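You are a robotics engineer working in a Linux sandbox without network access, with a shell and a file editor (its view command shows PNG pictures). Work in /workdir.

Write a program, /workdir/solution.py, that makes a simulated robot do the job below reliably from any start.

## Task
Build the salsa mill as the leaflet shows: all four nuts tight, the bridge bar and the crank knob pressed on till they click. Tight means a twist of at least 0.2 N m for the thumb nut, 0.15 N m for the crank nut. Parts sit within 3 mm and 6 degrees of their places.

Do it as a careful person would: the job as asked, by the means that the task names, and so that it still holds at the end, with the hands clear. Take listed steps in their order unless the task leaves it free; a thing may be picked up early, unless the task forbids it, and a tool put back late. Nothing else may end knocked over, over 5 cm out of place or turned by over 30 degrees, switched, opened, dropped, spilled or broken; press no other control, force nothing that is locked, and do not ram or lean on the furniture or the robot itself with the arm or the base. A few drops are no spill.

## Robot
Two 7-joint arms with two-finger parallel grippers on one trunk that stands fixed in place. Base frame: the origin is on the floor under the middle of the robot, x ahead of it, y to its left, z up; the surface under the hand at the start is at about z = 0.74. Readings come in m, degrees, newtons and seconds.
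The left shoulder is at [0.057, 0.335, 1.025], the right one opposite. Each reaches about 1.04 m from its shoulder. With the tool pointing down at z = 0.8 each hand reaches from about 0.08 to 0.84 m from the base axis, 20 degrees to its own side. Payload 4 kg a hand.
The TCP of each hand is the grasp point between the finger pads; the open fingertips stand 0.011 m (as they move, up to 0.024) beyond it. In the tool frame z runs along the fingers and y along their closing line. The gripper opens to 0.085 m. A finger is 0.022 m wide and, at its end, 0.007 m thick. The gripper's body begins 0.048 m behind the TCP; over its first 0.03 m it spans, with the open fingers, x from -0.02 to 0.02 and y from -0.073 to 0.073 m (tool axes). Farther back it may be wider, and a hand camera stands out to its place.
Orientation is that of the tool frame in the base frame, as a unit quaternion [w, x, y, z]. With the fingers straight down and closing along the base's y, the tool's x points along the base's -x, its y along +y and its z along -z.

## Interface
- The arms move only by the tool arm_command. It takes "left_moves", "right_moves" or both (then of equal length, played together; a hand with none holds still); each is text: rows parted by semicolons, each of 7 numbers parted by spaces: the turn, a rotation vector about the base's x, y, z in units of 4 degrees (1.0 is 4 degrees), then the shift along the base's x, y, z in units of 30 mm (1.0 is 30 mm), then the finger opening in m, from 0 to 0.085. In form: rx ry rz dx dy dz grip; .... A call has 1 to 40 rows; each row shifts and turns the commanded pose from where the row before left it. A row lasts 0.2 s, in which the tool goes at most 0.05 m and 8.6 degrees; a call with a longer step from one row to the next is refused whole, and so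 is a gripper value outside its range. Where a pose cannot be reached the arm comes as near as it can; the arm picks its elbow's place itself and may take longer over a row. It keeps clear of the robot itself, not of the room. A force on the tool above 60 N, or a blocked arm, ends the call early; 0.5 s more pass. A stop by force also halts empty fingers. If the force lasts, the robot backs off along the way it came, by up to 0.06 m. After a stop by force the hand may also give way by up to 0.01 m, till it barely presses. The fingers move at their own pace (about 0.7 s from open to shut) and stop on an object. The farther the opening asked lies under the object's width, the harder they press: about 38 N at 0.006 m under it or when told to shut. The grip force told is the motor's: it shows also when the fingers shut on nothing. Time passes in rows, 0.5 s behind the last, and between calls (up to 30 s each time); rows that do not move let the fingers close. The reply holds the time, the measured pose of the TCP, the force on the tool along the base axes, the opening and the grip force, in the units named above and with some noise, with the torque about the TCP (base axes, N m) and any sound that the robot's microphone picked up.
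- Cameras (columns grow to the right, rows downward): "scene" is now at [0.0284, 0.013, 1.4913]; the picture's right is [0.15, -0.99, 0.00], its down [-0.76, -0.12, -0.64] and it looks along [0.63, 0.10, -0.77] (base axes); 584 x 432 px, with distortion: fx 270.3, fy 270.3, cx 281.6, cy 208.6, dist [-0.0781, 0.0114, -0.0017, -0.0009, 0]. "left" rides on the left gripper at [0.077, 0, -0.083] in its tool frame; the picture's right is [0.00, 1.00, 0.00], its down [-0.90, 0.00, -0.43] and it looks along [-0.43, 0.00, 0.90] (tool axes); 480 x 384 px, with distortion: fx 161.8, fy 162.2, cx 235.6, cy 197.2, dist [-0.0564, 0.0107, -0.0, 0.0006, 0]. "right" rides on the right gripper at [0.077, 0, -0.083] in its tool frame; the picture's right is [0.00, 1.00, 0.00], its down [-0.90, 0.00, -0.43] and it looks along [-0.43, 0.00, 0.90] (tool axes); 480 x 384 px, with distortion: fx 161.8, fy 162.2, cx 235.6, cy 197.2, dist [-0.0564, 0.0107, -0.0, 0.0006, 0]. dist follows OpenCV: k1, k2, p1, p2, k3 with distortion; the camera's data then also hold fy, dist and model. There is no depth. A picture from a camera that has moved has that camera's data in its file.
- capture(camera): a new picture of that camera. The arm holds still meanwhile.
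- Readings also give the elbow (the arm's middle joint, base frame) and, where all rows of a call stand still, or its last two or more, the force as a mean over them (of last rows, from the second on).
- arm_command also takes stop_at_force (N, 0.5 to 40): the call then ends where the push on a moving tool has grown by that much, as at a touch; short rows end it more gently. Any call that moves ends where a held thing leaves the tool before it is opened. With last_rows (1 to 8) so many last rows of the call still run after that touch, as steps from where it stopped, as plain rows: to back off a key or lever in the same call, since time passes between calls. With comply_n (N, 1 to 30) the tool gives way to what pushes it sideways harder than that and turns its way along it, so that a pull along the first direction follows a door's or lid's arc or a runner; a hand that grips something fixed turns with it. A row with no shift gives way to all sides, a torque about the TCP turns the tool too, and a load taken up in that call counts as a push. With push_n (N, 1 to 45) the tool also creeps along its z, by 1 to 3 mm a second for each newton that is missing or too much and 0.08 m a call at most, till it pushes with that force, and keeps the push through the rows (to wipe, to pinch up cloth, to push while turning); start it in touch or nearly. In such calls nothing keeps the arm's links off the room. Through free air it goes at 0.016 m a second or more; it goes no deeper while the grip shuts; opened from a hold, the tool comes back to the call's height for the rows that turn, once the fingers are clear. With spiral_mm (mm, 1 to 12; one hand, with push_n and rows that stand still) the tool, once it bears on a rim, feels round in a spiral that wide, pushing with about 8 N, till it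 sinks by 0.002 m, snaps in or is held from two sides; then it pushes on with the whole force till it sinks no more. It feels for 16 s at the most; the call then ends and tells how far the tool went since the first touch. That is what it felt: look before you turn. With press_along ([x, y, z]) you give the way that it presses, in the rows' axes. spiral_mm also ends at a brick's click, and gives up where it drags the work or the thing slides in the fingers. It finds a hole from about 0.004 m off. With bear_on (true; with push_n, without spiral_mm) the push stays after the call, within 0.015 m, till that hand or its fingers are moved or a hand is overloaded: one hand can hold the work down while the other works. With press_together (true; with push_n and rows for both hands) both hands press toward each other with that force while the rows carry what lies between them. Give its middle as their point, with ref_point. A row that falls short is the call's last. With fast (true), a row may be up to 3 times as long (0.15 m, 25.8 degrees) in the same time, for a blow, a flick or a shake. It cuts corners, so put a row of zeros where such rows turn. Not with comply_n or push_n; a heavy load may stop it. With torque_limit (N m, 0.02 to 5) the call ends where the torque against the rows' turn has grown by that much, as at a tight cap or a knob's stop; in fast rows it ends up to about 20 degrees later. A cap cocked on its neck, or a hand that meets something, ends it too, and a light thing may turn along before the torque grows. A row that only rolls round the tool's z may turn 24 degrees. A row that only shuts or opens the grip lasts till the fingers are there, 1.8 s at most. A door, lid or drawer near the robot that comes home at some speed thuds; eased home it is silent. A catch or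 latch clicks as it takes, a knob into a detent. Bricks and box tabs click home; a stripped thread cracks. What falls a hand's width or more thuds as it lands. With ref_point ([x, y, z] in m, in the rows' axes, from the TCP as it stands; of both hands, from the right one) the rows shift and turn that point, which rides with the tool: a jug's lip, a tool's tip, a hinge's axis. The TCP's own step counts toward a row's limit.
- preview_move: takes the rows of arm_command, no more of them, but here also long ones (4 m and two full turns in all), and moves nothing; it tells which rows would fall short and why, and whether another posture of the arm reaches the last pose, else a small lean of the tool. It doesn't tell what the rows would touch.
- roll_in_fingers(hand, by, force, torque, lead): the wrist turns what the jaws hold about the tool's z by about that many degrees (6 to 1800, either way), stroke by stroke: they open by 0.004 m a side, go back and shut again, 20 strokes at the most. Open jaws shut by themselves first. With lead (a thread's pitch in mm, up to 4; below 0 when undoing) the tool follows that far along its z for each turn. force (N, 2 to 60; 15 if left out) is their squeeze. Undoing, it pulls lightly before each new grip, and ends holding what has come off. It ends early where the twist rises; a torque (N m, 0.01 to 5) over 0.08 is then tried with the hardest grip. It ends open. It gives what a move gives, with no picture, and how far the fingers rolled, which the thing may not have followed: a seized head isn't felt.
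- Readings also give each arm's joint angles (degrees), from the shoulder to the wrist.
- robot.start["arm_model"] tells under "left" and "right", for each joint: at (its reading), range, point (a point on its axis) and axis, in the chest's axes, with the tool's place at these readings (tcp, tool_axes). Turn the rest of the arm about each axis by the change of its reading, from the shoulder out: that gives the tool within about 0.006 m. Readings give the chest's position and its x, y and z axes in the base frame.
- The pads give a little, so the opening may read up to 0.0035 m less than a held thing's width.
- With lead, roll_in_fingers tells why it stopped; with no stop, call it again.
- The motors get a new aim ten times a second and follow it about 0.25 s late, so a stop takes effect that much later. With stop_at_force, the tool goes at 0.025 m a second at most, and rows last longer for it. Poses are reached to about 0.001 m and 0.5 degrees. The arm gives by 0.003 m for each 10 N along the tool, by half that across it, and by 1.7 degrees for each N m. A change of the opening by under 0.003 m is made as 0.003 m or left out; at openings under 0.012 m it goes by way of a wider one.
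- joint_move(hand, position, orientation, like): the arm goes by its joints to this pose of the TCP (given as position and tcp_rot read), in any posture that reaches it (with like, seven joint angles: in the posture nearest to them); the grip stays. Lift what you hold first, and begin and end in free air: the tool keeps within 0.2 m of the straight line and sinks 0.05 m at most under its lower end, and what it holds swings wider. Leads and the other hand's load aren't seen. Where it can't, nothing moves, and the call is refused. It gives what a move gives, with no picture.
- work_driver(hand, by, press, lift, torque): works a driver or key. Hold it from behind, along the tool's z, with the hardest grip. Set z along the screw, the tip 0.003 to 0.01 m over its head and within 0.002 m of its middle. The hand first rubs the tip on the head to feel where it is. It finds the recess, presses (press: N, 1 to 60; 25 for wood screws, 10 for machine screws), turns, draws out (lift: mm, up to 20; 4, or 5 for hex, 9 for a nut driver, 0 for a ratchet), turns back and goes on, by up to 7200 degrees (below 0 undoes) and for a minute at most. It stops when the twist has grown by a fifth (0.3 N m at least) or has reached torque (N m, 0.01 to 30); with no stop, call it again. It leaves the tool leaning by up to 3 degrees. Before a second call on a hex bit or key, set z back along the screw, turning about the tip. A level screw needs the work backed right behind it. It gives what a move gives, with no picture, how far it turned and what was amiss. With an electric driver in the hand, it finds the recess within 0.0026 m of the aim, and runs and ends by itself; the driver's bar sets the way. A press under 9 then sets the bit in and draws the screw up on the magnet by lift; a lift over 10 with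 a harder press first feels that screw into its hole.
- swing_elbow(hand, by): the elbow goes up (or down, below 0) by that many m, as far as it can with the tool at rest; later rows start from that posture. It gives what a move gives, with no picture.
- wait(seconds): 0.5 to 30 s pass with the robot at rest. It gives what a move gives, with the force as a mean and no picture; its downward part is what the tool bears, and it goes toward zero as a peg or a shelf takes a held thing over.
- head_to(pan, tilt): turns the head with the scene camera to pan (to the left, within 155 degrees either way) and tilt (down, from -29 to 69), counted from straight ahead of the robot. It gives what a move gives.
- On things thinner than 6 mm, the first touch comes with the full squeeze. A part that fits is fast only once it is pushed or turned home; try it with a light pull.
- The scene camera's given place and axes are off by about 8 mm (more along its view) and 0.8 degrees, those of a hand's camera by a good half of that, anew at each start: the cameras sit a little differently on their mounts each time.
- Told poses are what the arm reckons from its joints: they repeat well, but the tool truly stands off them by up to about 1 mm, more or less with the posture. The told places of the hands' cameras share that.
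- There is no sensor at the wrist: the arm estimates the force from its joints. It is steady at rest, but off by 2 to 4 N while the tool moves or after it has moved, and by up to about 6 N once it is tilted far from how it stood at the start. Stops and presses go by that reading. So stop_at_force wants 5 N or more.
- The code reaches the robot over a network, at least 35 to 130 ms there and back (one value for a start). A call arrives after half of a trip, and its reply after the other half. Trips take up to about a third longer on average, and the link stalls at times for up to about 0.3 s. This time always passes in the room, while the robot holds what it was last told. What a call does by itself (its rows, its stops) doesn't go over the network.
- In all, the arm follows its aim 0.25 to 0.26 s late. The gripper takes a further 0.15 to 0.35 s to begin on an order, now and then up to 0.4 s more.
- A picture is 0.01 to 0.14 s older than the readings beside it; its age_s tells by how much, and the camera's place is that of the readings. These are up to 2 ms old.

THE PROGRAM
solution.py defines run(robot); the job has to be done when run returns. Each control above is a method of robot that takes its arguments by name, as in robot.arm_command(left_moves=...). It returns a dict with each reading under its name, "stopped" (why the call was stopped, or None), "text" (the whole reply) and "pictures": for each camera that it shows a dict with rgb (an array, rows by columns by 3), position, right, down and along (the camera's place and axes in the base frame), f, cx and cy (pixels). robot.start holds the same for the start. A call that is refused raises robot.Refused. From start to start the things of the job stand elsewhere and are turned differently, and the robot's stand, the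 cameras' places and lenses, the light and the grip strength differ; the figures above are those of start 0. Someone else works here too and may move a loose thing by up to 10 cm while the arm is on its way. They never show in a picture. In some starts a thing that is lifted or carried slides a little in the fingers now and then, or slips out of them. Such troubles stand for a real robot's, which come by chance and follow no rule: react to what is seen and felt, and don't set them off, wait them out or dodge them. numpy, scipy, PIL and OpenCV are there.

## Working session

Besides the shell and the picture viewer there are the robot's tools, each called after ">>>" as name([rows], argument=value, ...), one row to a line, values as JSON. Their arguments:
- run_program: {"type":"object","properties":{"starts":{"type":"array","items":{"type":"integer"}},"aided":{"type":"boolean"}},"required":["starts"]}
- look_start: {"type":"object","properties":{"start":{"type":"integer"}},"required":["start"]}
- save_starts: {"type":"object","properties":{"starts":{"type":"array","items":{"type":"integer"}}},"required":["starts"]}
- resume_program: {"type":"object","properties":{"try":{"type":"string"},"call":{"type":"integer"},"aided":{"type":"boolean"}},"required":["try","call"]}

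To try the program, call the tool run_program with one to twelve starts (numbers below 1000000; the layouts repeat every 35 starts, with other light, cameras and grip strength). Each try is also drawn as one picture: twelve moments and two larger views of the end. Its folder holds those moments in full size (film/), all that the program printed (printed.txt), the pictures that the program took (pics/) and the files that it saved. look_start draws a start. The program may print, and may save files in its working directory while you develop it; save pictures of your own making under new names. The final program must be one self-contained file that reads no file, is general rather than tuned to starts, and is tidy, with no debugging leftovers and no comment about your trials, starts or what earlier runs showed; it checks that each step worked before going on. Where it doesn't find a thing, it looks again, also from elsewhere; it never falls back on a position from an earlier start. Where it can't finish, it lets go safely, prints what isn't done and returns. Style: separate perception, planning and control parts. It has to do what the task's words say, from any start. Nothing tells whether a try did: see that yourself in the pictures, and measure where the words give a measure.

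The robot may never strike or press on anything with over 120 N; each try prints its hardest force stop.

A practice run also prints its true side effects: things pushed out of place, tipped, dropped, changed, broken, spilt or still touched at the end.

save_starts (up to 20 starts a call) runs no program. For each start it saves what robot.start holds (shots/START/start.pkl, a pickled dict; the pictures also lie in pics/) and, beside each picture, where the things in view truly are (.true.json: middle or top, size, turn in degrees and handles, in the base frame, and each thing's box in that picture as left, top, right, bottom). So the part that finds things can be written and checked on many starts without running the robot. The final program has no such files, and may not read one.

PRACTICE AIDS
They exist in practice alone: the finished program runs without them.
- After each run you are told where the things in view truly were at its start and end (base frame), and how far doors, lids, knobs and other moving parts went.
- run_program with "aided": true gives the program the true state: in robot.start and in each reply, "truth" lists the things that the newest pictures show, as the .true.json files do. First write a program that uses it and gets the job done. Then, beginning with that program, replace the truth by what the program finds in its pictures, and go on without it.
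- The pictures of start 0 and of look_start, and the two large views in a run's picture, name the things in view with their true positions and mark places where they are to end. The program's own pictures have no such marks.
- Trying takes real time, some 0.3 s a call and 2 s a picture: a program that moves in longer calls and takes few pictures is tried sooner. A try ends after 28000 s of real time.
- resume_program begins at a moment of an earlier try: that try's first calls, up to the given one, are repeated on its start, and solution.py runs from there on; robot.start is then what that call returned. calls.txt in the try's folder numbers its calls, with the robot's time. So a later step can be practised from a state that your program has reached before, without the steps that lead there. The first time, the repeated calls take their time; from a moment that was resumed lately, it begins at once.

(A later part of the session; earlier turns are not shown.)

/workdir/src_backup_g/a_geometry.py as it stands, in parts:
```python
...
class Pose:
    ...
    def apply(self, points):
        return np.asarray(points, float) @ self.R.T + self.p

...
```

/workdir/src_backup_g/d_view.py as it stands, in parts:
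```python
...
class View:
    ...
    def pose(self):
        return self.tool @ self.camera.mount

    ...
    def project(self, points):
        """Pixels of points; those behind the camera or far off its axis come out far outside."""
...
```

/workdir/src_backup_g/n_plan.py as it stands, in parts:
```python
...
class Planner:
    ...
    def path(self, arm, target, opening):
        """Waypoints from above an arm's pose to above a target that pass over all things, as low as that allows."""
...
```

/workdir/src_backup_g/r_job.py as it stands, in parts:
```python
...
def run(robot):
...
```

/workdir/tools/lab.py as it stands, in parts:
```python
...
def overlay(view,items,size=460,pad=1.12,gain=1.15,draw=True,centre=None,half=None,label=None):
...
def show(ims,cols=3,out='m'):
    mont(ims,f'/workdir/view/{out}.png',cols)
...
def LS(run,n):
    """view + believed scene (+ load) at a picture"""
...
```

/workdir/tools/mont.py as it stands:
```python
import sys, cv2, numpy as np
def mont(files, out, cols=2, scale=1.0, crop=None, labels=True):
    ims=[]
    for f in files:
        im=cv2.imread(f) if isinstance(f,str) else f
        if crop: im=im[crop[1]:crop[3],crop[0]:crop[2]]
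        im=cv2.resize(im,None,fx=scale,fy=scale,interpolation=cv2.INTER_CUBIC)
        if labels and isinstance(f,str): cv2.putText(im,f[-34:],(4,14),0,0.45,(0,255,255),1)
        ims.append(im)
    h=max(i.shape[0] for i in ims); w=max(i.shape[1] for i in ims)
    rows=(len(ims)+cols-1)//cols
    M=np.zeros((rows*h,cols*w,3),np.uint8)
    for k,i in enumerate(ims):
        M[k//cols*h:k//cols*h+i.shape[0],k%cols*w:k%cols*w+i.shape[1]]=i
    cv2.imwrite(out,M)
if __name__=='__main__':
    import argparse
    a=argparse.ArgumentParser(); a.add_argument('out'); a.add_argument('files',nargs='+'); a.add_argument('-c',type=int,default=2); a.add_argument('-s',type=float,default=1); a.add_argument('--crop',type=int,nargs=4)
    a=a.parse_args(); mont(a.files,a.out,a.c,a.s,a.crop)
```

>>> run_program(starts=[25,26,27,28,29,30,31,32,33,34])

```text
start 25: the program ran to its end; ended at 2609 s after 916 calls; force stops 0; side effects: none; picture: runs/029_start25/film.png
truly, at the start (base frame, m): mill base middle [0.525, 0.0, 0.814], turned -90.0 degrees; catch bowl middle [0.338, 0.164, 0.781], turned 68.0 degrees; mill leg middle [0.627, 0.175, 0.802], turned -89.0 degrees; mill leg middle [0.567, 0.174, 0.802], turned -89.0 degrees; mill leg middle [0.507, 0.173, 0.802], turned -89.0 degrees; carrier ring middle [0.556, 0.349, 0.772], turned -89.0 degrees; hopper middle [0.614, -0.273, 0.789], turned 174.0 degrees; sieve disc middle [0.702, -0.005, 0.753], turned 7.0 degrees; paddle rotor middle [0.648, -0.377, 0.795], turned -3.0 degrees; coil spring middle [0.654, -0.136, 0.763], turned -83.0 degrees; crank arm middle [0.35, -0.384, 0.78], turned -90.0 degrees; thumb nut middle [0.308, 0.5, 0.748], turned -30.0 degrees; thumb nut middle [0.416, 0.309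, 0.76], turned 90.0 degrees; thumb nut middle [0.349, 0.053, 0.748], turned -81.0 degrees; bridge bar middle [0.35, -0.23, 0.768], turned -90.0 degrees; crank nut middle [0.5, -0.488, 0.748], turned -76.0 degrees
truly, at the end (base frame, m): mill base middle [0.525, 0.0, 0.814], turned -90.0 degrees; catch bowl middle [0.526, 0.0, 0.789], turned 68.0 degrees; mill leg middle [0.604, 0.0, 0.81], turned -105.0 degrees; mill leg middle [0.485, -0.07, 0.81], turned -120.0 degrees; mill leg middle [0.485, 0.069, 0.81], turned -104.0 degrees; carrier ring middle [0.537, 0.0, 0.868], turned -90.0 degrees; hopper middle [0.525, -0.001, 0.885], turned -90.0 degrees; sieve disc middle [0.524, 0.001, 0.865], turned 8.0 degrees; paddle rotor middle [0.525, 0.0, 0.898], turned 89.0 degrees; crank arm middle [0.524, -0.032, 0.936], turned -91.0 degrees; thumb nut middle [0.605, 0.0, 0.876], turned -116.0 degrees; thumb nut middle [0.485, -0.069, 0.876], turned 15.0 degrees; thumb nut middle [0.485, 0.069, 0.876], turned -88.0 degrees; bridge bar middle [0.525, -0.001, 0.912], turned -90.0 degrees; crank nut middle [0.525, 0.0, 0.939], turned -40.0 degrees; crank knob middle [0.524, -0.065, 0.952], turned -94.0 degrees
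The salsa mill is built.

start 26: the program ran to its end; ended at 2802 s after 978 calls; force stops 0; side effects: none; picture: runs/029_start26/film.png
truly, at the start (base frame, m): mill base middle [0.602, 0.055, 0.814], turned -86.0 degrees; catch bowl middle [0.434, 0.248, 0.781], turned -121.0 degrees; mill leg middle [0.722, 0.265, 0.802], turned -91.0 degrees; mill leg middle [0.662, 0.266, 0.802], turned -91.0 degrees; mill leg middle [0.602, 0.266, 0.802], turned -91.0 degrees; carrier ring middle [0.656, 0.441, 0.772], turned -91.0 degrees; hopper middle [0.629, -0.179, 0.789], turned -91.0 degrees; sieve disc middle [0.486, -0.128, 0.765], turned -91.0 degrees; paddle rotor middle [0.477, -0.37, 0.795], turned 172.0 degrees; coil spring middle [0.431, 0.083, 0.751], turned 51.0 degrees; crank arm middle [0.388, -0.317, 0.78], turned -91.0 degrees; thumb nut middle [0.425, 0.417, 0.76], turned 137.0 degrees; thumb nut middle [0.536, 0.488, 0.76], turned 35.0 degrees; thumb nut middle [0.54, 0.431, 0.76], turned 1.0 degrees; bridge bar middle [0.392, -0.163, 0.768], turned -91.0 degrees; crank nut middle [0.685, -0.352, 0.76], turned -116.0 degrees
truly, at the end (base frame, m): mill base middle [0.568, 0.052, 0.814], turned -65.0 degrees; catch bowl middle [0.568, 0.053, 0.789], turned -141.0 degrees; mill leg middle [0.641, 0.085, 0.81], turned -111.0 degrees; mill leg middle [0.559, -0.028, 0.81], turned -125.0 degrees; mill leg middle [0.502, 0.099, 0.81], turned -110.0 degrees; carrier ring middle [0.579, 0.057, 0.868], turned -65.0 degrees; hopper middle [0.568, 0.052, 0.885], turned -65.0 degrees; sieve disc middle [0.566, 0.052, 0.865], turned -80.0 degrees; paddle rotor middle [0.567, 0.052, 0.898], turned -68.0 degrees; crank arm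 middle [0.58, 0.023, 0.936], turned -68.0 degrees; thumb nut middle [0.502, 0.098, 0.876], turned 61.0 degrees; thumb nut middle [0.64, 0.085, 0.876], turned 21.0 degrees; thumb nut middle [0.56, -0.028, 0.876], turned -90.0 degrees; bridge bar middle [0.568, 0.052, 0.912], turned -65.0 degrees; crank nut middle [0.567, 0.052, 0.939], turned 88.0 degrees; crank knob middle [0.592, -0.007, 0.952], turned -115.0 degrees
put the thumb nut in its place: the thumb nut slipped out of the fingers.
put the thumb nut in its place: the thumb nut is not where it was.
The salsa mill is built.

start 27: the program ran to its end; ended at 2940 s after 1059 calls; force stops 0; side effects: none; picture: runs/029_start27/film.png
truly, at the start (base frame, m): mill base middle [0.638, 0.098, 0.814], turned -83.0 degrees; catch bowl middle [0.498, 0.298, 0.781], turned -161.0 degrees; mill leg middle [0.785, 0.339, 0.802], turned -81.0 degrees; mill leg middle [0.726, 0.329, 0.802], turned -81.0 degrees; mill leg middle [0.666, 0.32, 0.802], turned -81.0 degrees; carrier ring middle [0.689, 0.501, 0.772], turned -81.0 degrees; hopper middle [0.723, -0.189, 0.789], turned 78.0 degrees; sieve disc middle [0.552, -0.118, 0.765], turned -87.0 degrees; paddle rotor middle [0.592, -0.368, 0.795], turned 102.0 degrees; coil spring middle [0.763, -0.374, 0.751], turned 65.0 degrees; crank arm middle [0.468, -0.314, 0.78], turned -87.0 degrees; thumb nut middle [0.506, 0.494, 0.76], turned 38.0 degrees; thumb nut middle [0.431, 0.435, 0.748], turned -16.0 degrees; thumb nut middle [0.685, 0.383, 0.76], turned 154.0 degrees; bridge bar middle [0.461, -0.16, 0.768], turned -87.0 degrees; crank nut middle [0.673, -0.376, 0.751], turned -95.0 degrees
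truly, at the end (base frame, m): mill base middle [0.554, 0.07, 0.814], turned -118.0 degrees; catch bowl middle [0.555, 0.07, 0.789], turned 171.0 degrees; mill leg middle [0.487, 0.028, 0.81], turned -119.0 degrees; mill leg middle [0.552, 0.149, 0.81], turned -103.0 degrees; carrier ring middle [0.565, 0.064, 0.868], turned -119.0 degrees; hopper middle [0.554, 0.069, 0.885], turned 61.0 degrees; sieve disc middle [0.554, 0.071, 0.865], turned -71.0 degrees; paddle rotor middle [0.554, 0.071, 0.898], turned 58.0 degrees; crank arm middle [0.539, 0.042, 0.936], turned -120.0 degrees; thumb nut middle [0.625, 0.032, 0.876], turned -25.0 degrees; thumb nut middle [0.486, 0.028, 0.876], turned -80.0 degrees; thumb nut middle [0.552, 0.15, 0.876], turned 104.0 degrees; bridge bar middle [0.554, 0.069, 0.912], turned -119.0 degrees; crank nut middle [0.555, 0.07, 0.939], turned -35.0 degrees; crank knob middle [0.523, 0.014, 0.952], turned -99.0 degrees; carrier board middle [0.631, 0.44, 0.758], turned -81.0 degrees
The salsa mill is built.

start 28: the program ran to its end; ended at 3041 s after 1129 calls; force stops 0; side effects: none; picture: runs/029_start28/film.png
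truly, at the start (base frame, m): mill base middle [0.538, -0.041, 0.814], turned -85.0 degrees; catch bowl middle [0.388, 0.183, 0.781], turned 96.0 degrees; mill leg middle [0.63, 0.115, 0.802], turned -90.0 degrees; mill leg middle [0.57, 0.115, 0.802], turned -90.0 degrees; mill leg middle [0.51, 0.115, 0.802], turned -90.0 degrees; carrier ring middle [0.562, 0.29, 0.772], turned -90.0 degrees; hopper middle [0.594, -0.316, 0.789], turned 96.0 degrees; sieve disc middle [0.345, -0.044, 0.753], turned -170.0 degrees; paddle rotor middle [0.414, -0.414, 0.795], turned 128.0 degrees; coil spring middle [0.466, -0.515, 0.751], turned -140.0 degrees; crank arm middle [0.35, -0.434, 0.78], turned -90.0 degrees; thumb nut middle [0.437, 0.394, 0.76], turned -52.0 degrees; thumb nut middle [0.298, 0.129, 0.748], turned -79.0 degrees; thumb nut middle [0.391, 0.065, 0.748], turned 49.0 degrees; bridge bar middle [0.35, -0.28, 0.768], turned -90.0 degrees; crank nut middle [0.416, -0.504, 0.753], turned 171.0 degrees
truly, at the end (base frame, m): mill base middle [0.538, -0.041, 0.814], turned -85.0 degrees; catch bowl middle [0.538, -0.042, 0.789], turned 73.0 degrees; mill leg middle [0.505, -0.114, 0.81], turned -115.0 degrees; mill leg middle [0.492, 0.023, 0.81], turned -98.0 degrees; carrier ring middle [0.55, -0.04, 0.868], turned -85.0 degrees; hopper middle [0.538, -0.041, 0.885], turned 96.0 degrees; sieve disc middle [0.537, -0.04, 0.865], turned -179.0 degrees; paddle rotor middle [0.537, -0.041, 0.898], turned 98.0 degrees; coil spring middle [0.538, -0.041, 0.896], turned -71.0 degrees; crank arm middle [0.541, -0.073, 0.936], turned -84.0 degrees; thumb nut middle [0.505, -0.114, 0.876], turned -162.0 degrees; thumb nut middle [0.492, 0.024, 0.876], turned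 30.0 degrees; bridge bar middle [0.538, -0.041, 0.912], turned -84.0 degrees; crank nut middle [0.537, -0.041, 0.939], turned -133.0 degrees; crank knob middle [0.544, -0.105, 0.952], turned 127.0 degrees; hopper board middle [0.495, -0.34, 0.755], turned -90.0 degrees
put the thumb nut in its place: the thumb nut slipped out of the fingers.
put the crank in its place: the crank slipped out of the fingers.
The salsa mill is built.

start 29: the program ran to its end; ended at 2341 s after 803 calls; force stops 0; side effects: none; picture: runs/029_start29/film.png
truly, at the start (base frame, m): mill base middle [0.618, 0.046, 0.814], turned -99.0 degrees; catch bowl middle [0.514, 0.319, 0.781], turned -153.0 degrees; mill leg middle [0.752, 0.27, 0.802], turned -85.0 degrees; mill leg middle [0.692, 0.264, 0.802], turned -85.0 degrees; mill leg middle [0.633, 0.259, 0.802], turned -85.0 degrees; carrier ring middle [0.669, 0.438, 0.772], turned -85.0 degrees; hopper middle [0.67, -0.191, 0.789], turned 85.0 degrees; sieve disc middle [0.493, -0.142, 0.765], turned -90.0 degrees; paddle rotor middle [0.503, -0.252, 0.795], turned 111.0 degrees; coil spring middle [0.645, -0.314, 0.763], turned 143.0 degrees; crank arm middle [0.4, -0.334, 0.78], turned -90.0 degrees; thumb nut middle [0.437, 0.207, 0.748], turned -178.0 degrees; thumb nut middle [0.509, 0.514, 0.76], turned -47.0 degrees; thumb nut middle [0.399, 0.517, 0.748], turned -128.0 degrees; bridge bar middle [0.4, -0.18, 0.768], turned -90.0 degrees; crank nut middle [0.734, -0.44, 0.748], turned -68.0 degrees
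truly, at the end (base frame, m): mill base middle [0.562, 0.044, 0.814], turned -123.0 degrees; catch bowl middle [0.563, 0.044, 0.789], turned 174.0 degrees; mill leg middle [0.49, 0.009, 0.81], turned -108.0 degrees; mill leg middle [0.567, 0.124, 0.81], turned -92.0 degrees; carrier ring middle [0.573, 0.038, 0.868], turned -123.0 degrees; hopper middle [0.563, 0.043, 0.885], turned 57.0 degrees; sieve disc middle [0.564, 0.045, 0.865], turned -76.0 degrees; paddle rotor middle [0.564, 0.043, 0.898], turned 52.0 degrees; crank arm middle [0.547, 0.015, 0.936], turned -124.0 degrees; thumb nut middle [0.567, 0.124, 0.876], turned 153.0 degrees; thumb nut middle [0.491, 0.008, 0.876], turned -153.0 degrees; thumb nut middle [0.629, 0.001, 0.876], turned 64.0 degrees; bridge bar middle [0.563, 0.043, 0.912], turned -123.0 degrees; crank nut middle [0.564, 0.042, 0.939], turned -81.0 degrees; crank knob middle [0.529, -0.012, 0.951], turned -168.0 degrees; carrier board middle [0.607, 0.382, 0.758], turned -85.0 degrees
The salsa mill is built.

start 30: the program ran to its end; ended at 2954 s after 1066 calls; force stops 0; side effects: none; picture: runs/029_start30/film.png
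truly, at the start (base frame, m): mill base middle [0.586, 0.098, 0.814], turned 92.0 degrees; catch bowl middle [0.38, 0.271, 0.781], turned -166.0 degrees; mill leg middle [0.664, 0.278, 0.802], turned -88.0 degrees; mill leg middle [0.604, 0.277, 0.802], turned -88.0 degrees; mill leg middle [0.544, 0.275, 0.802], turned -88.0 degrees; carrier ring middle [0.591, 0.451, 0.772], turned -88.0 degrees; hopper middle [0.661, -0.144, 0.789], turned -92.0 degrees; sieve disc middle [0.519, -0.091, 0.765], turned -92.0 degrees; paddle rotor middle [0.49, -0.318, 0.795], turned -60.0 degrees; coil spring middle [0.421, 0.026, 0.751], turned 49.0 degrees; crank arm middle [0.419, -0.279, 0.78], turned -92.0 degrees; thumb nut middle [0.595, 0.32, 0.76], turned -25.0 degrees; thumb nut middle [0.427, 0.461, 0.76], turned -148.0 degrees; thumb nut middle [0.74, 0.344, 0.748], turned -168.0 degrees; bridge bar middle [0.424, -0.125, 0.768], turned -92.0 degrees; crank nut middle [0.62, -0.395, 0.748], turned 6.0 degrees
truly, at the end (base frame, m): mill base middle [0.545, 0.096, 0.814], turned 98.0 degrees; catch bowl middle [0.545, 0.096, 0.789], turned 172.0 degrees; mill leg middle [0.575, 0.17, 0.81], turned -97.0 degrees; mill leg middle [0.594, 0.033, 0.81], turned -112.0 degrees; mill leg middle [0.466, 0.085, 0.81], turned -113.0 degrees; carrier ring middle [0.533, 0.094, 0.868], turned 98.0 degrees; hopper middle [0.544, 0.096, 0.885], turned -82.0 degrees; sieve disc middle [0.545, 0.095, 0.865], turned -68.0 degrees; paddle rotor middle [0.544, 0.095, 0.898], turned -83.0 degrees; coil spring middle [0.544, 0.094, 0.896], turned 69.0 degrees; crank arm middle [0.539, 0.126, 0.936], turned 97.0 degrees; thumb nut middle [0.466, 0.085, 0.876], turned -67.0 degrees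; thumb nut middle [0.575, 0.17, 0.876], turned 129.0 degrees; thumb nut middle [0.594, 0.033, 0.876], turned 141.0 degrees; bridge bar middle [0.544, 0.096, 0.912], turned -82.0 degrees; crank nut middle [0.543, 0.095, 0.939], turned -119.0 degrees
put the rotor in its place: the rotor slipped out of the fingers.
The salsa mill is built.

start 31: the program ran to its end; ended at 2847 s after 969 calls; force stops 0; side effects: none; picture: runs/029_start31/film.png
truly, at the start (base frame, m): mill base middle [0.688, 0.012, 0.814], turned 4.0 degrees; catch bowl middle [0.464, 0.207, 0.781], turned -40.0 degrees; mill leg middle [0.757, 0.17, 0.802], turned -90.0 degrees; mill leg middle [0.697, 0.17, 0.802], turned -90.0 degrees; mill leg middle [0.637, 0.171, 0.802], turned -90.0 degrees; carrier ring middle [0.69, 0.345, 0.772], turned -90.0 degrees; hopper middle [0.71, -0.247, 0.789], turned -73.0 degrees; sieve disc middle [0.554, -0.177, 0.765], turned -93.0 degrees; paddle rotor middle [0.544, -0.418, 0.795], turned -170.0 degrees; coil spring middle [0.549, -0.508, 0.751], turned -9.0 degrees; crank arm middle [0.45, -0.364, 0.78], turned -93.0 degrees; thumb nut middle [0.57, 0.345, 0.76], turned -168.0 degrees; thumb nut middle [0.555, 0.44, 0.76], turned -8.0 degrees; thumb nut middle [0.399, 0.383, 0.748], turned -175.0 degrees; bridge bar middle [0.459, -0.21, 0.768], turned -93.0 degrees; crank nut middle [0.701, -0.45, 0.751], turned 62.0 degrees
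truly, at the end (base frame, m): mill base middle [0.56, 0.006, 0.814], turned -28.0 degrees; catch bowl middle [0.56, 0.007, 0.789], turned -54.0 degrees; mill leg middle [0.603, -0.063, 0.81], turned -71.0 degrees; mill leg middle [0.479, 0.004, 0.81], turned -119.0 degrees; mill leg middle [0.599, 0.077, 0.81], turned -103.0 degrees; carrier ring middle [0.548, 0.005, 0.868], turned 92.0 degrees; hopper middle [0.558, 0.006, 0.885], turned -88.0 degrees; sieve disc middle [0.559, 0.005, 0.865], turned -76.0 degrees; paddle rotor middle [0.559, 0.005, 0.898], turned -91.0 degrees; coil spring middle [0.56, 0.005, 0.896], turned 33.0 degrees; crank arm middle [0.559, 0.037, 0.936], turned 90.0 degrees; thumb nut middle [0.598, 0.076, 0.876], turned 124.0 degrees; thumb nut middle [0.602, -0.063, 0.876], turned -109.0 degrees; thumb nut middle [0.48, 0.003, 0.876], turned 104.0 degrees; bridge bar middle [0.558, 0.006, 0.912], turned -89.0 degrees; crank nut middle [0.559, 0.006, 0.939], turned -25.0 degrees
The salsa mill is built.

start 32: the program ran to its end; ended at 2809 s after 999 calls; force stops 0; side effects: none; picture: runs/029_start32/film.png
truly, at the start (base frame, m): mill base middle [0.61, 0.112, 0.814], turned -87.0 degrees; catch bowl middle [0.432, 0.315, 0.781], turned 17.0 degrees; mill leg middle [0.68, 0.265, 0.802], turned -90.0 degrees; mill leg middle [0.62, 0.265, 0.802], turned -90.0 degrees; mill leg middle [0.56, 0.265, 0.802], turned -90.0 degrees; carrier ring middle [0.612, 0.44, 0.772], turned -90.0 degrees; hopper middle [0.624, -0.123, 0.789], turned -87.0 degrees; sieve disc middle [0.477, -0.083, 0.765], turned -87.0 degrees; paddle rotor middle [0.445, -0.345, 0.759], turned -109.0 degrees; coil spring middle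 [0.739, -0.293, 0.751], turned -25.0 degrees; crank arm middle [0.395, -0.28, 0.78], turned -87.0 degrees; thumb nut middle [0.434, 0.181, 0.748], turned 101.0 degrees; thumb nut middle [0.364, 0.576, 0.748], turned 115.0 degrees; thumb nut middle [0.496, 0.439, 0.76], turned 156.0 degrees; bridge bar middle [0.387, -0.126, 0.768], turned -87.0 degrees; crank nut middle [0.586, -0.323, 0.76], turned 102.0 degrees
truly, at the end (base frame, m): mill base middle [0.545, 0.102, 0.814], turned -115.0 degrees; catch bowl middle [0.545, 0.102, 0.789], turned -8.0 degrees; mill leg middle [0.48, 0.055, 0.81], turned -115.0 degrees; mill leg middle [0.538, 0.181, 0.81], turned -99.0 degrees; carrier ring middle [0.557, 0.097, 0.868], turned -115.0 degrees; hopper middle [0.545, 0.102, 0.885], turned -115.0 degrees; sieve disc middle [0.545, 0.103, 0.865], turned -66.0 degrees; paddle rotor middle [0.545, 0.103, 0.898], turned 61.0 degrees; coil spring middle [0.544, 0.102, 0.896], turned 22.0 degrees; crank arm middle [0.53, 0.074, 0.936], turned -119.0 degrees; thumb nut middle [0.538, 0.182, 0.876], turned 75.0 degrees; thumb nut middle [0.618, 0.069, 0.876], turned 39.0 degrees; thumb nut middle [0.48, 0.056, 0.876], turned 62.0 degrees; bridge bar middle [0.545, 0.102, 0.912], turned -115.0 degrees; crank nut middle [0.545, 0.102, 0.939], turned 7.0 degrees; crank knob middle [0.515, 0.046, 0.952], turned -26.0 degrees
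The salsa mill is built.

start 33: the program ran to its end; ended at 2398 s after 806 calls; force stops 0; side effects: none; picture: runs/029_start33/film.png
truly, at the start (base frame, m): mill base middle [0.627, 0.099, 0.814], turned -100.0 degrees; catch bowl middle [0.497, 0.304, 0.781], turned -90.0 degrees; mill leg middle [0.732, 0.267, 0.802], turned -90.0 degrees; mill leg middle [0.672, 0.267, 0.802], turned -90.0 degrees; mill leg middle [0.612, 0.268, 0.802], turned -90.0 degrees; carrier ring middle [0.665, 0.442, 0.772], turned -90.0 degrees; hopper middle [0.68, -0.163, 0.789], turned -92.0 degrees; sieve disc middle [0.537, -0.11, 0.765], turned -92.0 degrees; paddle rotor middle [0.579, -0.282, 0.795], turned 1.0 degrees; coil spring middle [0.58, -0.208, 0.763], turned -4.0 degrees; crank arm middle [0.438, -0.299, 0.78], turned -92.0 degrees; thumb nut middle [0.414, 0.319, 0.748], turned -20.0 degrees; thumb nut middle [0.603, 0.317, 0.76], turned 46.0 degrees; thumb nut middle [0.427, 0.586, 0.748], turned 85.0 degrees; bridge bar middle [0.443, -0.145, 0.768], turned -92.0 degrees; crank nut middle [0.659, -0.298, 0.76], turned -24.0 degrees
truly, at the end (base frame, m): mill base middle [0.564, 0.079, 0.814], turned -120.0 degrees; catch bowl middle [0.564, 0.079, 0.789], turned -121.0 degrees; mill leg middle [0.495, 0.04, 0.81], turned -121.0 degrees; mill leg middle [0.565, 0.159, 0.81], turned -105.0 degrees; carrier ring middle [0.574, 0.073, 0.868], turned -120.0 degrees; hopper middle [0.565, 0.079, 0.885], turned -121.0 degrees; sieve disc middle [0.565, 0.081, 0.865], turned -78.0 degrees; paddle rotor middle [0.565, 0.08, 0.898], turned 56.0 degrees; coil spring middle [0.564, 0.08, 0.896], turned 3.0 degrees; crank arm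 middle [0.548, 0.053, 0.936], turned -123.0 degrees; thumb nut middle [0.495, 0.04, 0.876], turned -70.0 degrees; thumb nut middle [0.565, 0.159, 0.876], turned 5.0 degrees; thumb nut middle [0.633, 0.039, 0.876], turned 0.0 degrees; bridge bar middle [0.565, 0.079, 0.912], turned -121.0 degrees; crank nut middle [0.565, 0.079, 0.939], turned 7.0 degrees; crank knob middle [0.531, 0.026, 0.952], turned -177.0 degrees
The salsa mill is built.

start 34: the program ran to its end; ended at 3255 s after 1019 calls; force stops 0; side effects: none; picture: runs/029_start34/film.png
truly, at the start (base frame, m): mill base middle [0.607, 0.05, 0.814], turned 173.0 degrees; catch bowl middle [0.542, 0.286, 0.781], turned -89.0 degrees; mill leg middle [0.778, 0.257, 0.802], turned -89.0 degrees; mill leg middle [0.718, 0.256, 0.802], turned -89.0 degrees; mill leg middle [0.658, 0.254, 0.802], turned -89.0 degrees; carrier ring middle [0.705, 0.43, 0.772], turned -89.0 degrees; hopper middle [0.737, -0.19, 0.789], turned -90.0 degrees; sieve disc middle [0.593, -0.142, 0.765], turned -90.0 degrees; paddle rotor middle [0.769, -0.444, 0.783], turned -57.0 degrees; coil spring middle [0.555, -0.405, 0.751], turned 149.0 degrees; crank arm middle [0.5, -0.334, 0.78], turned -90.0 degrees; thumb nut middle [0.455, 0.306, 0.748], turned -40.0 degrees; thumb nut middle [0.628, 0.312, 0.76], turned -104.0 degrees; thumb nut middle [0.518, 0.478, 0.76], turned -62.0 degrees; bridge bar middle [0.5, -0.18, 0.768], turned -90.0 degrees; crank nut middle [0.649, -0.314, 0.76], turned 67.0 degrees
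truly, at the end (base frame, m): mill base middle [0.574, 0.051, 0.814], turned -176.0 degrees; catch bowl middle [0.573, 0.052, 0.789], turned -115.0 degrees; mill leg middle [0.639, 0.096, 0.81], turned -99.0 degrees; mill leg middle [0.58, -0.029, 0.81], turned -117.0 degrees; mill leg middle [0.501, 0.087, 0.81], turned -116.0 degrees; carrier ring middle [0.583, 0.058, 0.868], turned -56.0 degrees; hopper middle [0.575, 0.053, 0.885], turned -56.0 degrees; sieve disc middle [0.573, 0.053, 0.865], turned -69.0 degrees; paddle rotor middle [0.574, 0.053, 0.898], turned -61.0 degrees; coil spring middle [0.574, 0.053, 0.896], turned 170.0 degrees; crank arm middle [0.591, 0.026, 0.936], turned -59.0 degrees; thumb nut middle [0.58, -0.029, 0.876], turned -105.0 degrees; thumb nut middle [0.501, 0.086, 0.876], turned -171.0 degrees; thumb nut middle [0.64, 0.096, 0.876], turned 180.0 degrees; bridge bar middle [0.575, 0.053, 0.912], turned -56.0 degrees; crank nut middle [0.574, 0.053, 0.939], turned -32.0 degrees
put the thumb nut in its place: the thumb nut slipped out of the fingers.
The salsa mill is built.
```

```bash
cd /workdir; python3 - <<'E'
import re,glob
for d in sorted(glob.glob('runs/029_start*')):
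    L=open(d+'/trace.txt').read().split('\n')
    rolls=[];cur=[]
    for l in L:
        if ' roll1 ' in l:
            by=re.search(r'by=(-?\d+)',l).group(1); r=re.search(r'fingers rolled: (-?[\d.]+)',l); st='T' if 'rose to the torque' in l else ('!' if 'stopped' in l else '')
            cur.append(f"{float(r.group(1)):.0f}{st}" if r else '?')
        elif '] nut ' in l and cur:
            rolls.append(' '.join(cur)+' dz'+l.split()[-1].strip(')')); cur=[]
    heard=[re.search(r"'(heard[^']*)'",l).group(1)[:40] for l in L if "'heard" in l]
    print(d[-2:],' | '.join(rolls)); print('    ',heard, 'strokes',[l.split('stroke ')[1] for l in L if '] stroke' in l], 'setbacks',sum('SETBACK' in l for l in L))
    print('    ',[l.split('] ')[1] for l in L if 'crank yaw' in l][-1:], [l.split('] ')[1][:80] for l in L if 'inspected knob' in l][-1:])
E
ls runs/029_start30 runs/029_start30/film
```

```text
25 720 720 720 11T 2T 1T dz-1.1 | 720 720 720 35T 1T 180 dz-1.4 | 720 720 720 29T 2T 180 dz-1.2 | 720 720 720 21T 8T dz-0.9 | -250 53T 11T dz-1.1
     ['heard: snap', 'heard: snap'] strokes ['130 0', '227 1', '239 2'] setbacks 0
     ['crank yaw -1.7 stray (-0.3 -0.8 0.0)'] ['inspected knob (523 -65 931) off (-0.4 -0.1 1.7) 0.8 0.38']
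26 720 720 720 31T 11T 57T dz-0.9 | 720 720 720 31T 8T 1T dz-1.4 | 720 720 720 17T 1T 22T dz-0.5 | 720 720 720 21T 2T dz-0.7 | -250 48T 11T dz-0.7
     ['heard: snap', 'heard: snap'] strokes ['130 0', '220 1', '230 2'] setbacks 2
     ['crank yaw -1.5 stray (0.7 -0.5 0.0)'] ['inspected knob (594 -9 931) off (-0.0 -0.3 1.8) 1.0 0.39']
27 720 720 720 2T 1T 2T dz-0.9 | 720 720 720 27T 2T 1T dz-0.7 | 720 720 720 1T 2T 180 dz-1.0 | 720 720 720 18T 18T dz-0.3 | -250 2T 2T dz-0.6 | -250 dz-0.5
     ['heard: snap', 'heard: snap'] strokes ['130 0', '152 0', '241 1', '248 2', '130 0', '238 1', '246 2'] setbacks 0
     ['crank yaw -1.3 stray (0.3 -0.0 0.0)'] ['inspected knob (521 16 931) off (-0.9 -0.0 1.2) 2.3 0.27']
28 720 720 720 11T 1T 2T dz-1.4 | 720 720 720 44T 1T 1T dz-1.7 | 720 720 720 21T 1T 180 dz-0.5 | 720 720 720 21T 2T dz-1.0 | -250 2T 2T dz-1.5 | -250 dz-1.5
     ['heard: snap', 'heard: snap'] strokes ['130 0', '185 0', '228 1', '232 2', '130 0', '231 1', '246 2'] setbacks 3
     ['crank yaw 0.8 stray (0.1 0.0 0.0)'] ['inspected knob (549 -103 931) off (0.6 -0.1 1.5) 0.5 0.34']
29 720 720 720 17T 2T 2T dz-1.4 | 720 720 720 37T 1T 72T dz-1.5 | 720 720 720 30T 2T 1T dz-1.0 | 720 720 720 21T 1T dz-1.0
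     ['heard: snap', 'heard: snap'] strokes [] setbacks 0
     ['crank yaw -0.8 stray (0.6 -1.3 0.0)'] ['inspected knob (525 -8 931) off (-0.2 -0.6 1.5) 0.6 0.34']
30 720 720 720 11T 2T 17T dz-0.7 | 720 720 720 11T 1T 22T dz-0.3 | 720 720 720 31T 11T 29T dz-1.6 | 720 720 720 21T 2T dz-1.2 | -250 11T 2T dz-2.1 | -250 dz-1.8
     ['heard: snap', 'heard: snap'] strokes ['96 0', '192 0', '219 1', '222 2', '130 0', '224 1', '286 2'] setbacks 1
     ['crank yaw -0.8 stray (-0.5 -0.5 0.0)'] ['inspected knob (532 155 931) off (0.1 -0.7 1.8) 0.9 0.4']
31 720 720 720 31T 10T 180 dz-1.3 | 720 720 720 41T 17T 180 dz-0.2 | 720 720 720 31T 57T 119T dz-0.9 | 720 720 720 27T 2T dz-1.0 | -250 2T 2T dz-1.5
     ['heard: snap', 'heard: snap'] strokes ['130 0', '255 1', '384 1', '390 2'] setbacks 0
     ['crank yaw -0.7 stray (-1.4 0.2 0.0)'] ['inspected knob (560 70 931) off (-0.5 -0.2 2.1) 0.7 0.46']
32 720 720 720 2T 1T 2T dz-1.6 | 720 720 720 31T 10T 1T dz-1.1 | 720 720 720 11T 2T 1T dz-0.5 | 720 720 720 38T 2T dz-0.7 | -250 3T 2T dz-0.7
     ['heard: snap', 'heard: snap'] strokes ['130 0', '189 0', '213 0', '236 1', '336 2'] setbacks 0
     ['crank yaw -2.3 stray (0.1 -0.4 0.0)'] ['inspected knob (512 47 932) off (-0.8 0.8 1.9) 1.7 0.43']
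33 720 720 720 11T 21T 1T dz-0.9 | 720 720 720 11T 21T 1T dz-0.8 | 720 720 720 31T 8T 2T dz-0.9 | 720 720 720 21T 2T dz-0.9
     ['heard: snap', 'heard: snap'] strokes [] setbacks 0
     ['crank yaw -1.9 stray (0.7 0.0 0.0)'] ['inspected knob (528 28 931) off (-0.8 0.3 1.3) 1.6 0.28']
34 720 720 720 21T 636 289T 21T 180 dz-0.4 | 720 720 720 306 2T 2T 180 dz-0.9 | 720 720 720 11T 624T 194T 193T 373T dz-0.6 | 360T 416 58T 2T 180 dz-0.6 | 720 720 720 21T 2T dz-0.7
     ['heard: snap', 'heard: snap'] strokes [] setbacks 2
     ['crank yaw -1.8 stray (0.6 0.8 0.0)'] ['inspected knob (607 -2 931) off (0.1 -0.4 1.8) 1.0 0.4']
runs/029_start30:
calls.txt
film
film.png
pics
printed.txt
solution.py
trace.txt
v

runs/029_start30/film:
00_0s.png
01_52s.png
02_130s.png
03_232s.png
04_365s.png
05_561s.png
06_956s.png
07_1205s.png
08_1545s.png
09_2003s.png
10_2479s.png
11_2954s.png
```

View /workdir/runs/029_start30/film.png

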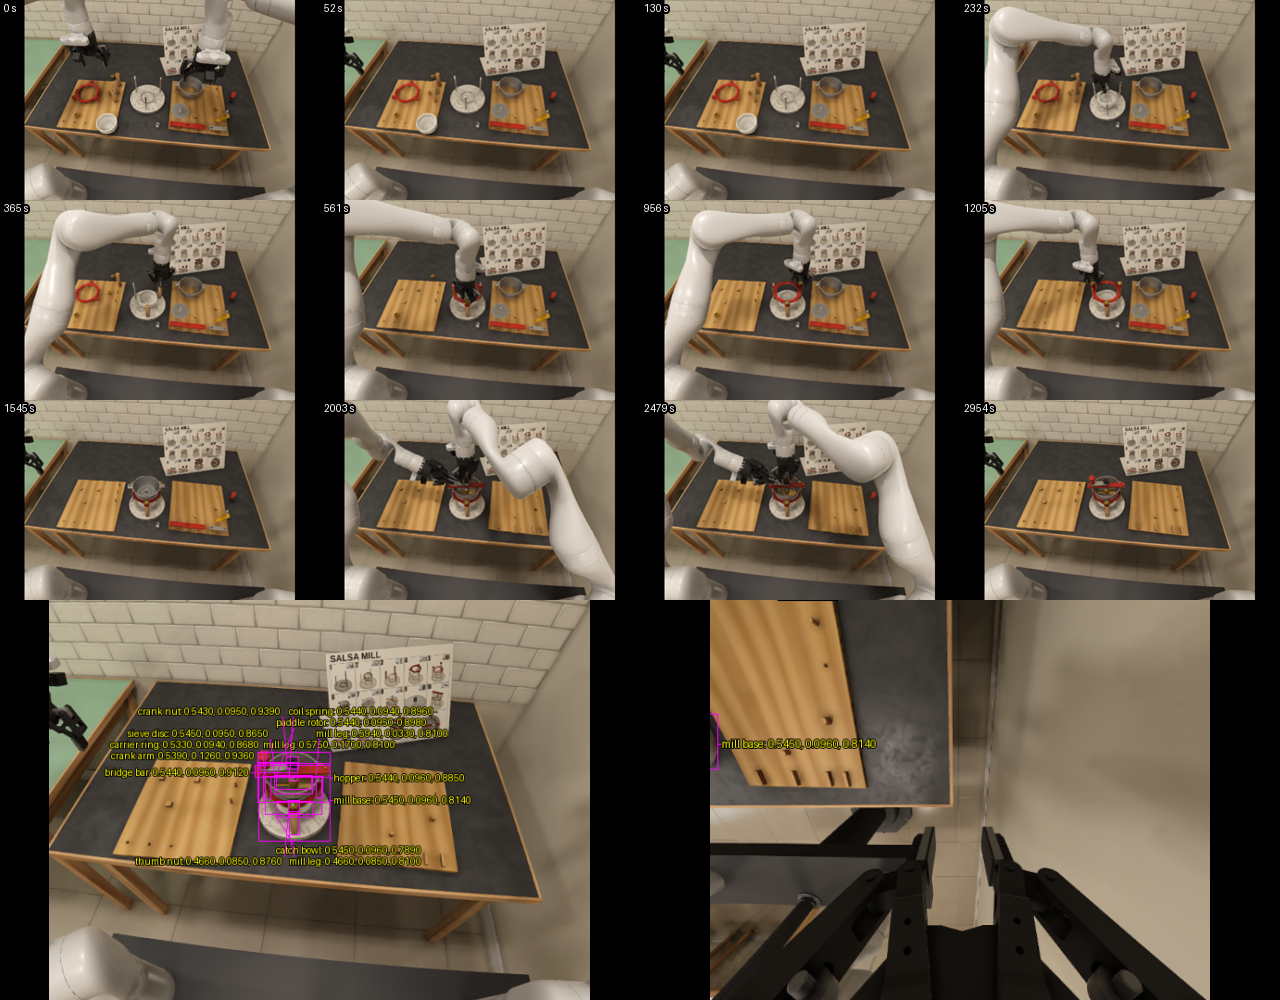

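```bash
cd /workdir; grep " roll1 \|SETBACK\|\] nut " runs/029_start34/trace.txt | sed 's/q=\[[^]]*\]//; s/p=([^)]*)//' | cut -c1-230 | sed -n 3,42p; cat > tools/ends.py <<'E'
import sys; sys.path.insert(0,'/workdir/tools')
from lab import *
ims=[]
for d in sorted(glob.glob(f'runs/{sys.argv[1]}_start*')):
    n=int(sorted(glob.glob(d+'/v/*.pkl'))[-1][-8:-4]); run=os.path.basename(d)
    v,S,L=LS(run,n); b=S.base
    uv=v.project(b.pose.apply([[0,0,0.17]]))[0]
    ims.append(overlay(v,[],size=340,draw=False,centre=uv,half=135,label=run[4:]))
show(ims,5)
E
OMP_NUM_THREADS=1 python3 tools/ends.py 029
```

```text
#320 t=709 l roll1 by=720 lead=1.25 torq=0.35  F=[-0.7, 2.1, -0.3] Tz=0.03 w=38.3  ['fingers rolled: 720.0', 'strokes: 5']
#322 t=765 l roll1 by=720 lead=1.25 torq=0.35  F=[-0.7, 1.8, 0.3] Tz=-0.01 w=38.9  ['fingers rolled: 720.0', 'strokes: 5']
#324 t=783 l roll1 by=720 lead=1.25 torq=0.35  F=[-1.2, 2.7, -1.4] Tz=0.0 w=38.3  ['fingers rolled: 21.0', 'strokes: 2', 'stopped: the twist at the wrist rose to the torque asked for']
#326 t=872 l roll1 by=720 lead=1.25 torq=0.35  F=[-2.2, 3.0, -1.3] Tz=0.01 w=38.3  ['fingers rolled: 636.0', 'strokes: 10']
#328 t=917 l roll1 by=720 lead=1.25 torq=0.35  F=[-2.1, 2.6, -0.8] Tz=-0.02 w=39.6  ['fingers rolled: 289.0', 'strokes: 6', 'stopped: the twist at the wrist rose to the torque asked for']
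#330 t=934 l roll1 by=720 lead=1.25 torq=0.35  F=[-3.4, 0.9, 2.0] Tz=0.02 w=38.9  ['fingers rolled: 21.0', 'strokes: 2', 'stopped: the twist at the wrist rose to the torque asked for']
#331 t=944 l roll1 by=180 lead=1.25 torq=0.45  F=[-2.5, 2.2, -1.0] Tz=0.07 w=38.3  ['fingers rolled: 180.0', 'strokes: 2']
== #339 [1601/100] nut 0.72 (-0.2 -0.1 -0.4)
== #358 [1633/101] SETBACK the thumb nut slipped out of the fingers
#412 t=1139 r roll1 by=720 lead=1.25 torq=0.35  F=[-0.5, 1.4, -1.6] Tz=-0.03 w=38.0  ['fingers rolled: 720.0', 'strokes: 5']
#414 t=1194 r roll1 by=720 lead=1.25 torq=0.35  F=[0.1, 0.1, -1.2] Tz=0.15 w=38.0  ['fingers rolled: 720.0', 'strokes: 5']
#416 t=1250 r roll1 by=720 lead=1.25 torq=0.35  F=[-0.1, 0.1, -0.3] Tz=0.15 w=38.3  ['fingers rolled: 720.0', 'strokes: 5']
#418 t=1325 r roll1 by=720 lead=1.25 torq=0.35  F=[0.6, 0.6, -0.4] Tz=0.1 w=38.3  ['fingers rolled: 306.0', 'strokes: 9']
#420 t=1339 r roll1 by=720 lead=1.25 torq=0.35  F=[0.1, 0.1, 0.3] Tz=0.2 w=38.3  ['fingers rolled: 2.0', 'strokes: 2', 'stopped: the twist at the wrist rose to the torque asked for']
#422 t=1352 r roll1 by=720 lead=1.25 torq=0.35  F=[-0.1, -0.5, -0.8] Tz=-0.03 w=38.3  ['fingers rolled: 2.0', 'strokes: 2', 'stopped: the twist at the wrist rose to the torque asked for']
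#423 t=1363 r roll1 by=180 lead=1.25 torq=0.45  F=[-0.2, 0.7, -0.2] Tz=0.15 w=38.3  ['fingers rolled: 180.0', 'strokes: 2']
== #431 [2393/112] nut 0.77 (-0.2 -0.3 -0.9)
#580 t=1731 l roll1 by=720 lead=1.25 torq=0.35  F=[-0.7, 1.8, -0.2] Tz=-0.06 w=38.3  ['fingers rolled: 720.0', 'strokes: 5']
#582 t=1786 l roll1 by=720 lead=1.25 torq=0.35  F=[-1.4, 0.9, -0.9] Tz=-0.06 w=38.3  ['fingers rolled: 720.0', 'strokes: 5']
#584 t=1843 l roll1 by=720 lead=1.25 torq=0.35  F=[-3.0, 2.2, -0.2] Tz=-0.02 w=38.3  ['fingers rolled: 720.0', 'strokes: 5']
#586 t=1861 l roll1 by=720 lead=1.25 torq=0.35  F=[-2.6, 2.3, -0.8] Tz=-0.15 w=38.3  ['fingers rolled: 11.0', 'strokes: 2', 'stopped: the twist at the wrist rose to the torque asked for']
#588 t=1925 l roll1 by=720 lead=1.25 torq=0.35  F=[-0.8, 3.2, -0.7] Tz=-0.13 w=39.6  ['fingers rolled: 624.0', 'strokes: 6', 'stopped: the twist at the wrist rose to the torque asked for']
#590 t=1975 l roll1 by=720 lead=1.25 torq=0.35  F=[-2.1, 4.3, -1.0] Tz=-0.15 w=38.9  ['fingers rolled: 194.0', 'strokes: 7', 'stopped: the twist at the wrist rose to the torque asked for']
#592 t=2005 l roll1 by=720 lead=1.25 torq=0.35  F=[-0.5, 2.8, -1.6] Tz=-0.07 w=38.3  ['fingers rolled: 193.0', 'strokes: 4', 'stopped: the twist at the wrist rose to the torque asked for']
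#594 t=2050 l roll1 by=720 lead=1.25 torq=0.35  F=[0.2, 2.5, -0.5] Tz=0.02 w=38.3  ['fingers rolled: 373.0', 'strokes: 5', 'stopped: the twist at the wrist rose to the torque asked for']
== #603 [3444/181] nut 0.75 (-0.1 -0.3 -0.6)
#611 t=2128 l roll1 by=720 lead=1.25 torq=0.35  F=[-3.2, 2.1, -0.8] Tz=-0.09 w=38.9  ['fingers rolled: 360.0', 'strokes: 6', 'stopped: the twist at the wrist rose to the torque asked for']
#613 t=2198 l roll1 by=720 lead=1.25 torq=0.35  F=[-3.2, 3.4, -1.0] Tz=-0.12 w=38.3  ['fingers rolled: 416.0', 'strokes: 8']
#615 t=2223 l roll1 by=720 lead=1.25 torq=0.35  F=[0.3, 3.1, -1.6] Tz=-0.02 w=38.3  ['fingers rolled: 58.0', 'strokes: 4', 'stopped: the twist at the wrist rose to the torque asked for']
#617 t=2238 l roll1 by=720 lead=1.25 torq=0.35  F=[-0.5, 3.1, -0.7] Tz=-0.05 w=38.3  ['fingers rolled: 2.0', 'strokes: 2', 'stopped: the twist at the wrist rose to the torque asked for']
#618 t=2248 l roll1 by=180 lead=1.25 torq=0.45  F=[-1.1, 4.2, -1.0] Tz=-0.05 w=38.3  ['fingers rolled: 180.0', 'strokes: 2']
== #626 [3829/182] nut 0.75 (-0.1 -0.3 -0.6)
#901 t=2884 l roll1 by=720 lead=1.0 torq=0.27  F=[-2.7, 5.0, -1.0] Tz=0.02 w=40.3  ['fingers rolled: 720.0', 'strokes: 6']
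#903 t=2935 l roll1 by=720 lead=1.0 torq=0.27  F=[-1.3, 3.0, -0.2] Tz=-0.21 w=41.6  ['fingers rolled: 720.0', 'strokes: 5']
#905 t=2992 l roll1 by=720 lead=1.0 torq=0.27  F=[-2.7, 3.1, -1.2] Tz=0.01 w=41.6  ['fingers rolled: 720.0', 'strokes: 5']
#907 t=3010 l roll1 by=720 lead=1.0 torq=0.27  F=[-2.3, 3.8, -0.2] Tz=-0.05 w=41.3  ['fingers rolled: 21.0', 'strokes: 2', 'stopped: the twist at the wrist rose to the torque asked for']
#909 t=3024 l roll1 by=720 lead=1.0 torq=0.27  F=[-1.7, 2.1, -1.0] Tz=-0.11 w=41.3  ['fingers rolled: 2.0', 'strokes: 2', 'stopped: the twist at the wrist rose to the torque asked for']
== #920 [5758/216] nut 0.8 (0.6 -0.3 -0.7)
```

View /workdir/view/m.png

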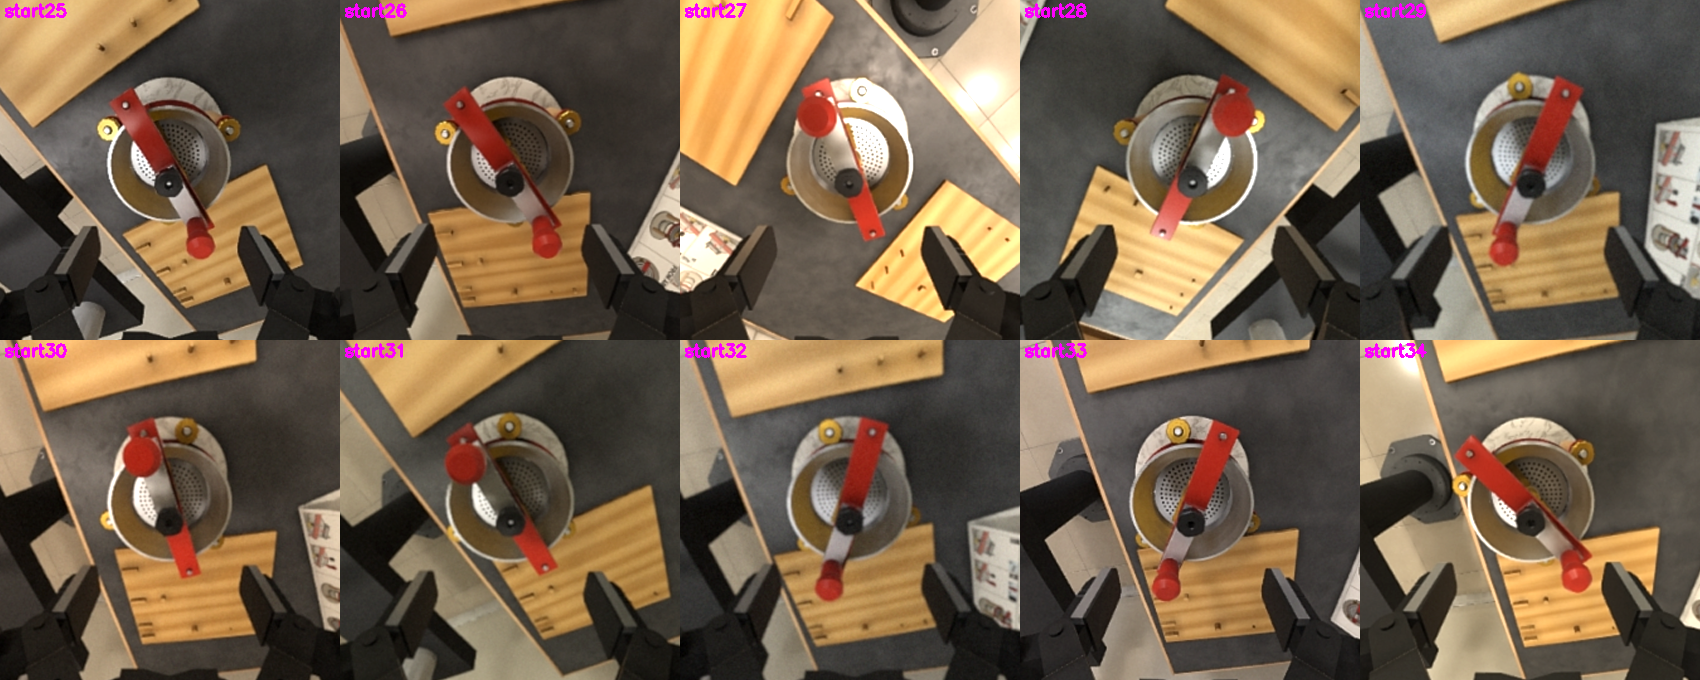

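```bash
cd /workdir; cat tools/x_crank.py; for d in runs/02[3-6]_start*; do n=$(grep -c "\] stroke" $d/trace.txt); [ $n -gt 0 ] && echo -n "${d#runs/}:$n "; done; echo; grep -n "XC\|stroke \|by=-250\|by=720 lead=1.0" runs/025_start50/trace.txt | sed 's/q=\[[^]]*\]//; s/p=([^)]*)//' | cut -c1-170 | head -50
```

```text
def _truth(self, arm=None):
    if arm: arm.look()
    T = {t['name']: t for t in self.link.truth}
    try:
        r = T['carrier ring']['yaw']; c = wrap(T['crank arm']['yaw'] - r); ro = wrap(T['paddle rotor']['yaw'] - r, 180)
        return f"c{c:.0f} r{ro:.0f} rel{c - ro:.0f} n{wrap(T['crank nut']['yaw'] - r - ro):.0f}"
    except KeyError as e:
        return f'? {e}'
_rc = Skills.reseat_crank
def _rc2(self, arm, holder, angle):
    before = _truth(self, arm); _rc(self, arm, holder, angle)
    note('X reseat', round(angle, 1), before, '->', _truth(self, arm))
Skills.reseat_crank = _rc2
_gc = Skills.gauge_crank
def _gc2(self, crank):
    s = _gc(self, crank); note('X gauge', round(s, 1), _truth(self)); return s
Skills.gauge_crank = _gc2
026_start116:6 026_start47:4 026_start51:18 026_start53:6 026_start54:18 026_start55:6 026_start74:11 026_start75:8 026_start77:10 
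942:#721 t=1910 l roll1 by=720 lead=1.0 torq=0.26  F=[0.2, -0.3, 0.8] Tz=0.14 w=40.8  ['fingers rolled: 720.0', 'strokes: 5']
944:#723 t=1966 l roll1 by=720 lead=1.0 torq=0.26  F=[-0.4, -0.3, 1.3] Tz=0.1 w=40.8  ['fingers rolled: 720.0', 'strokes: 5']
946:#725 t=2023 l roll1 by=720 lead=1.0 torq=0.26  F=[0.0, -0.4, 0.6] Tz=0.12 w=41.3  ['fingers rolled: 720.0', 'strokes: 5']
948:#727 t=2042 l roll1 by=720 lead=1.0 torq=0.26  F=[-1.4, -0.2, 0.5] Tz=-0.03 w=41.3  ['fingers rolled: 21.0', 'strokes: 2', 'stopped: the twist at the wrist rose to th
990:#759 t=2142 l roll1 by=-250 lead=-1.0 torq=1  F=[0.4, 0.1, 1.1] Tz=0.14 w=41.5  ['fingers rolled: -250.0', 'strokes: 3']
1049:#811 t=2274 l roll1 by=720 lead=1.0 torq=0.26  F=[-0.1, 0.3, 0.5] Tz=0.0 w=41.3  ['fingers rolled: 152.0', 'strokes: 3', 'stopped: the twist at the wrist rose to the
1051:#813 t=2289 l roll1 by=720 lead=1.0 torq=0.26  F=[-0.1, -0.3, 0.9] Tz=0.11 w=40.8  ['fingers rolled: 2.0', 'strokes: 2', 'stopped: the twist at the wrist rose to the
```

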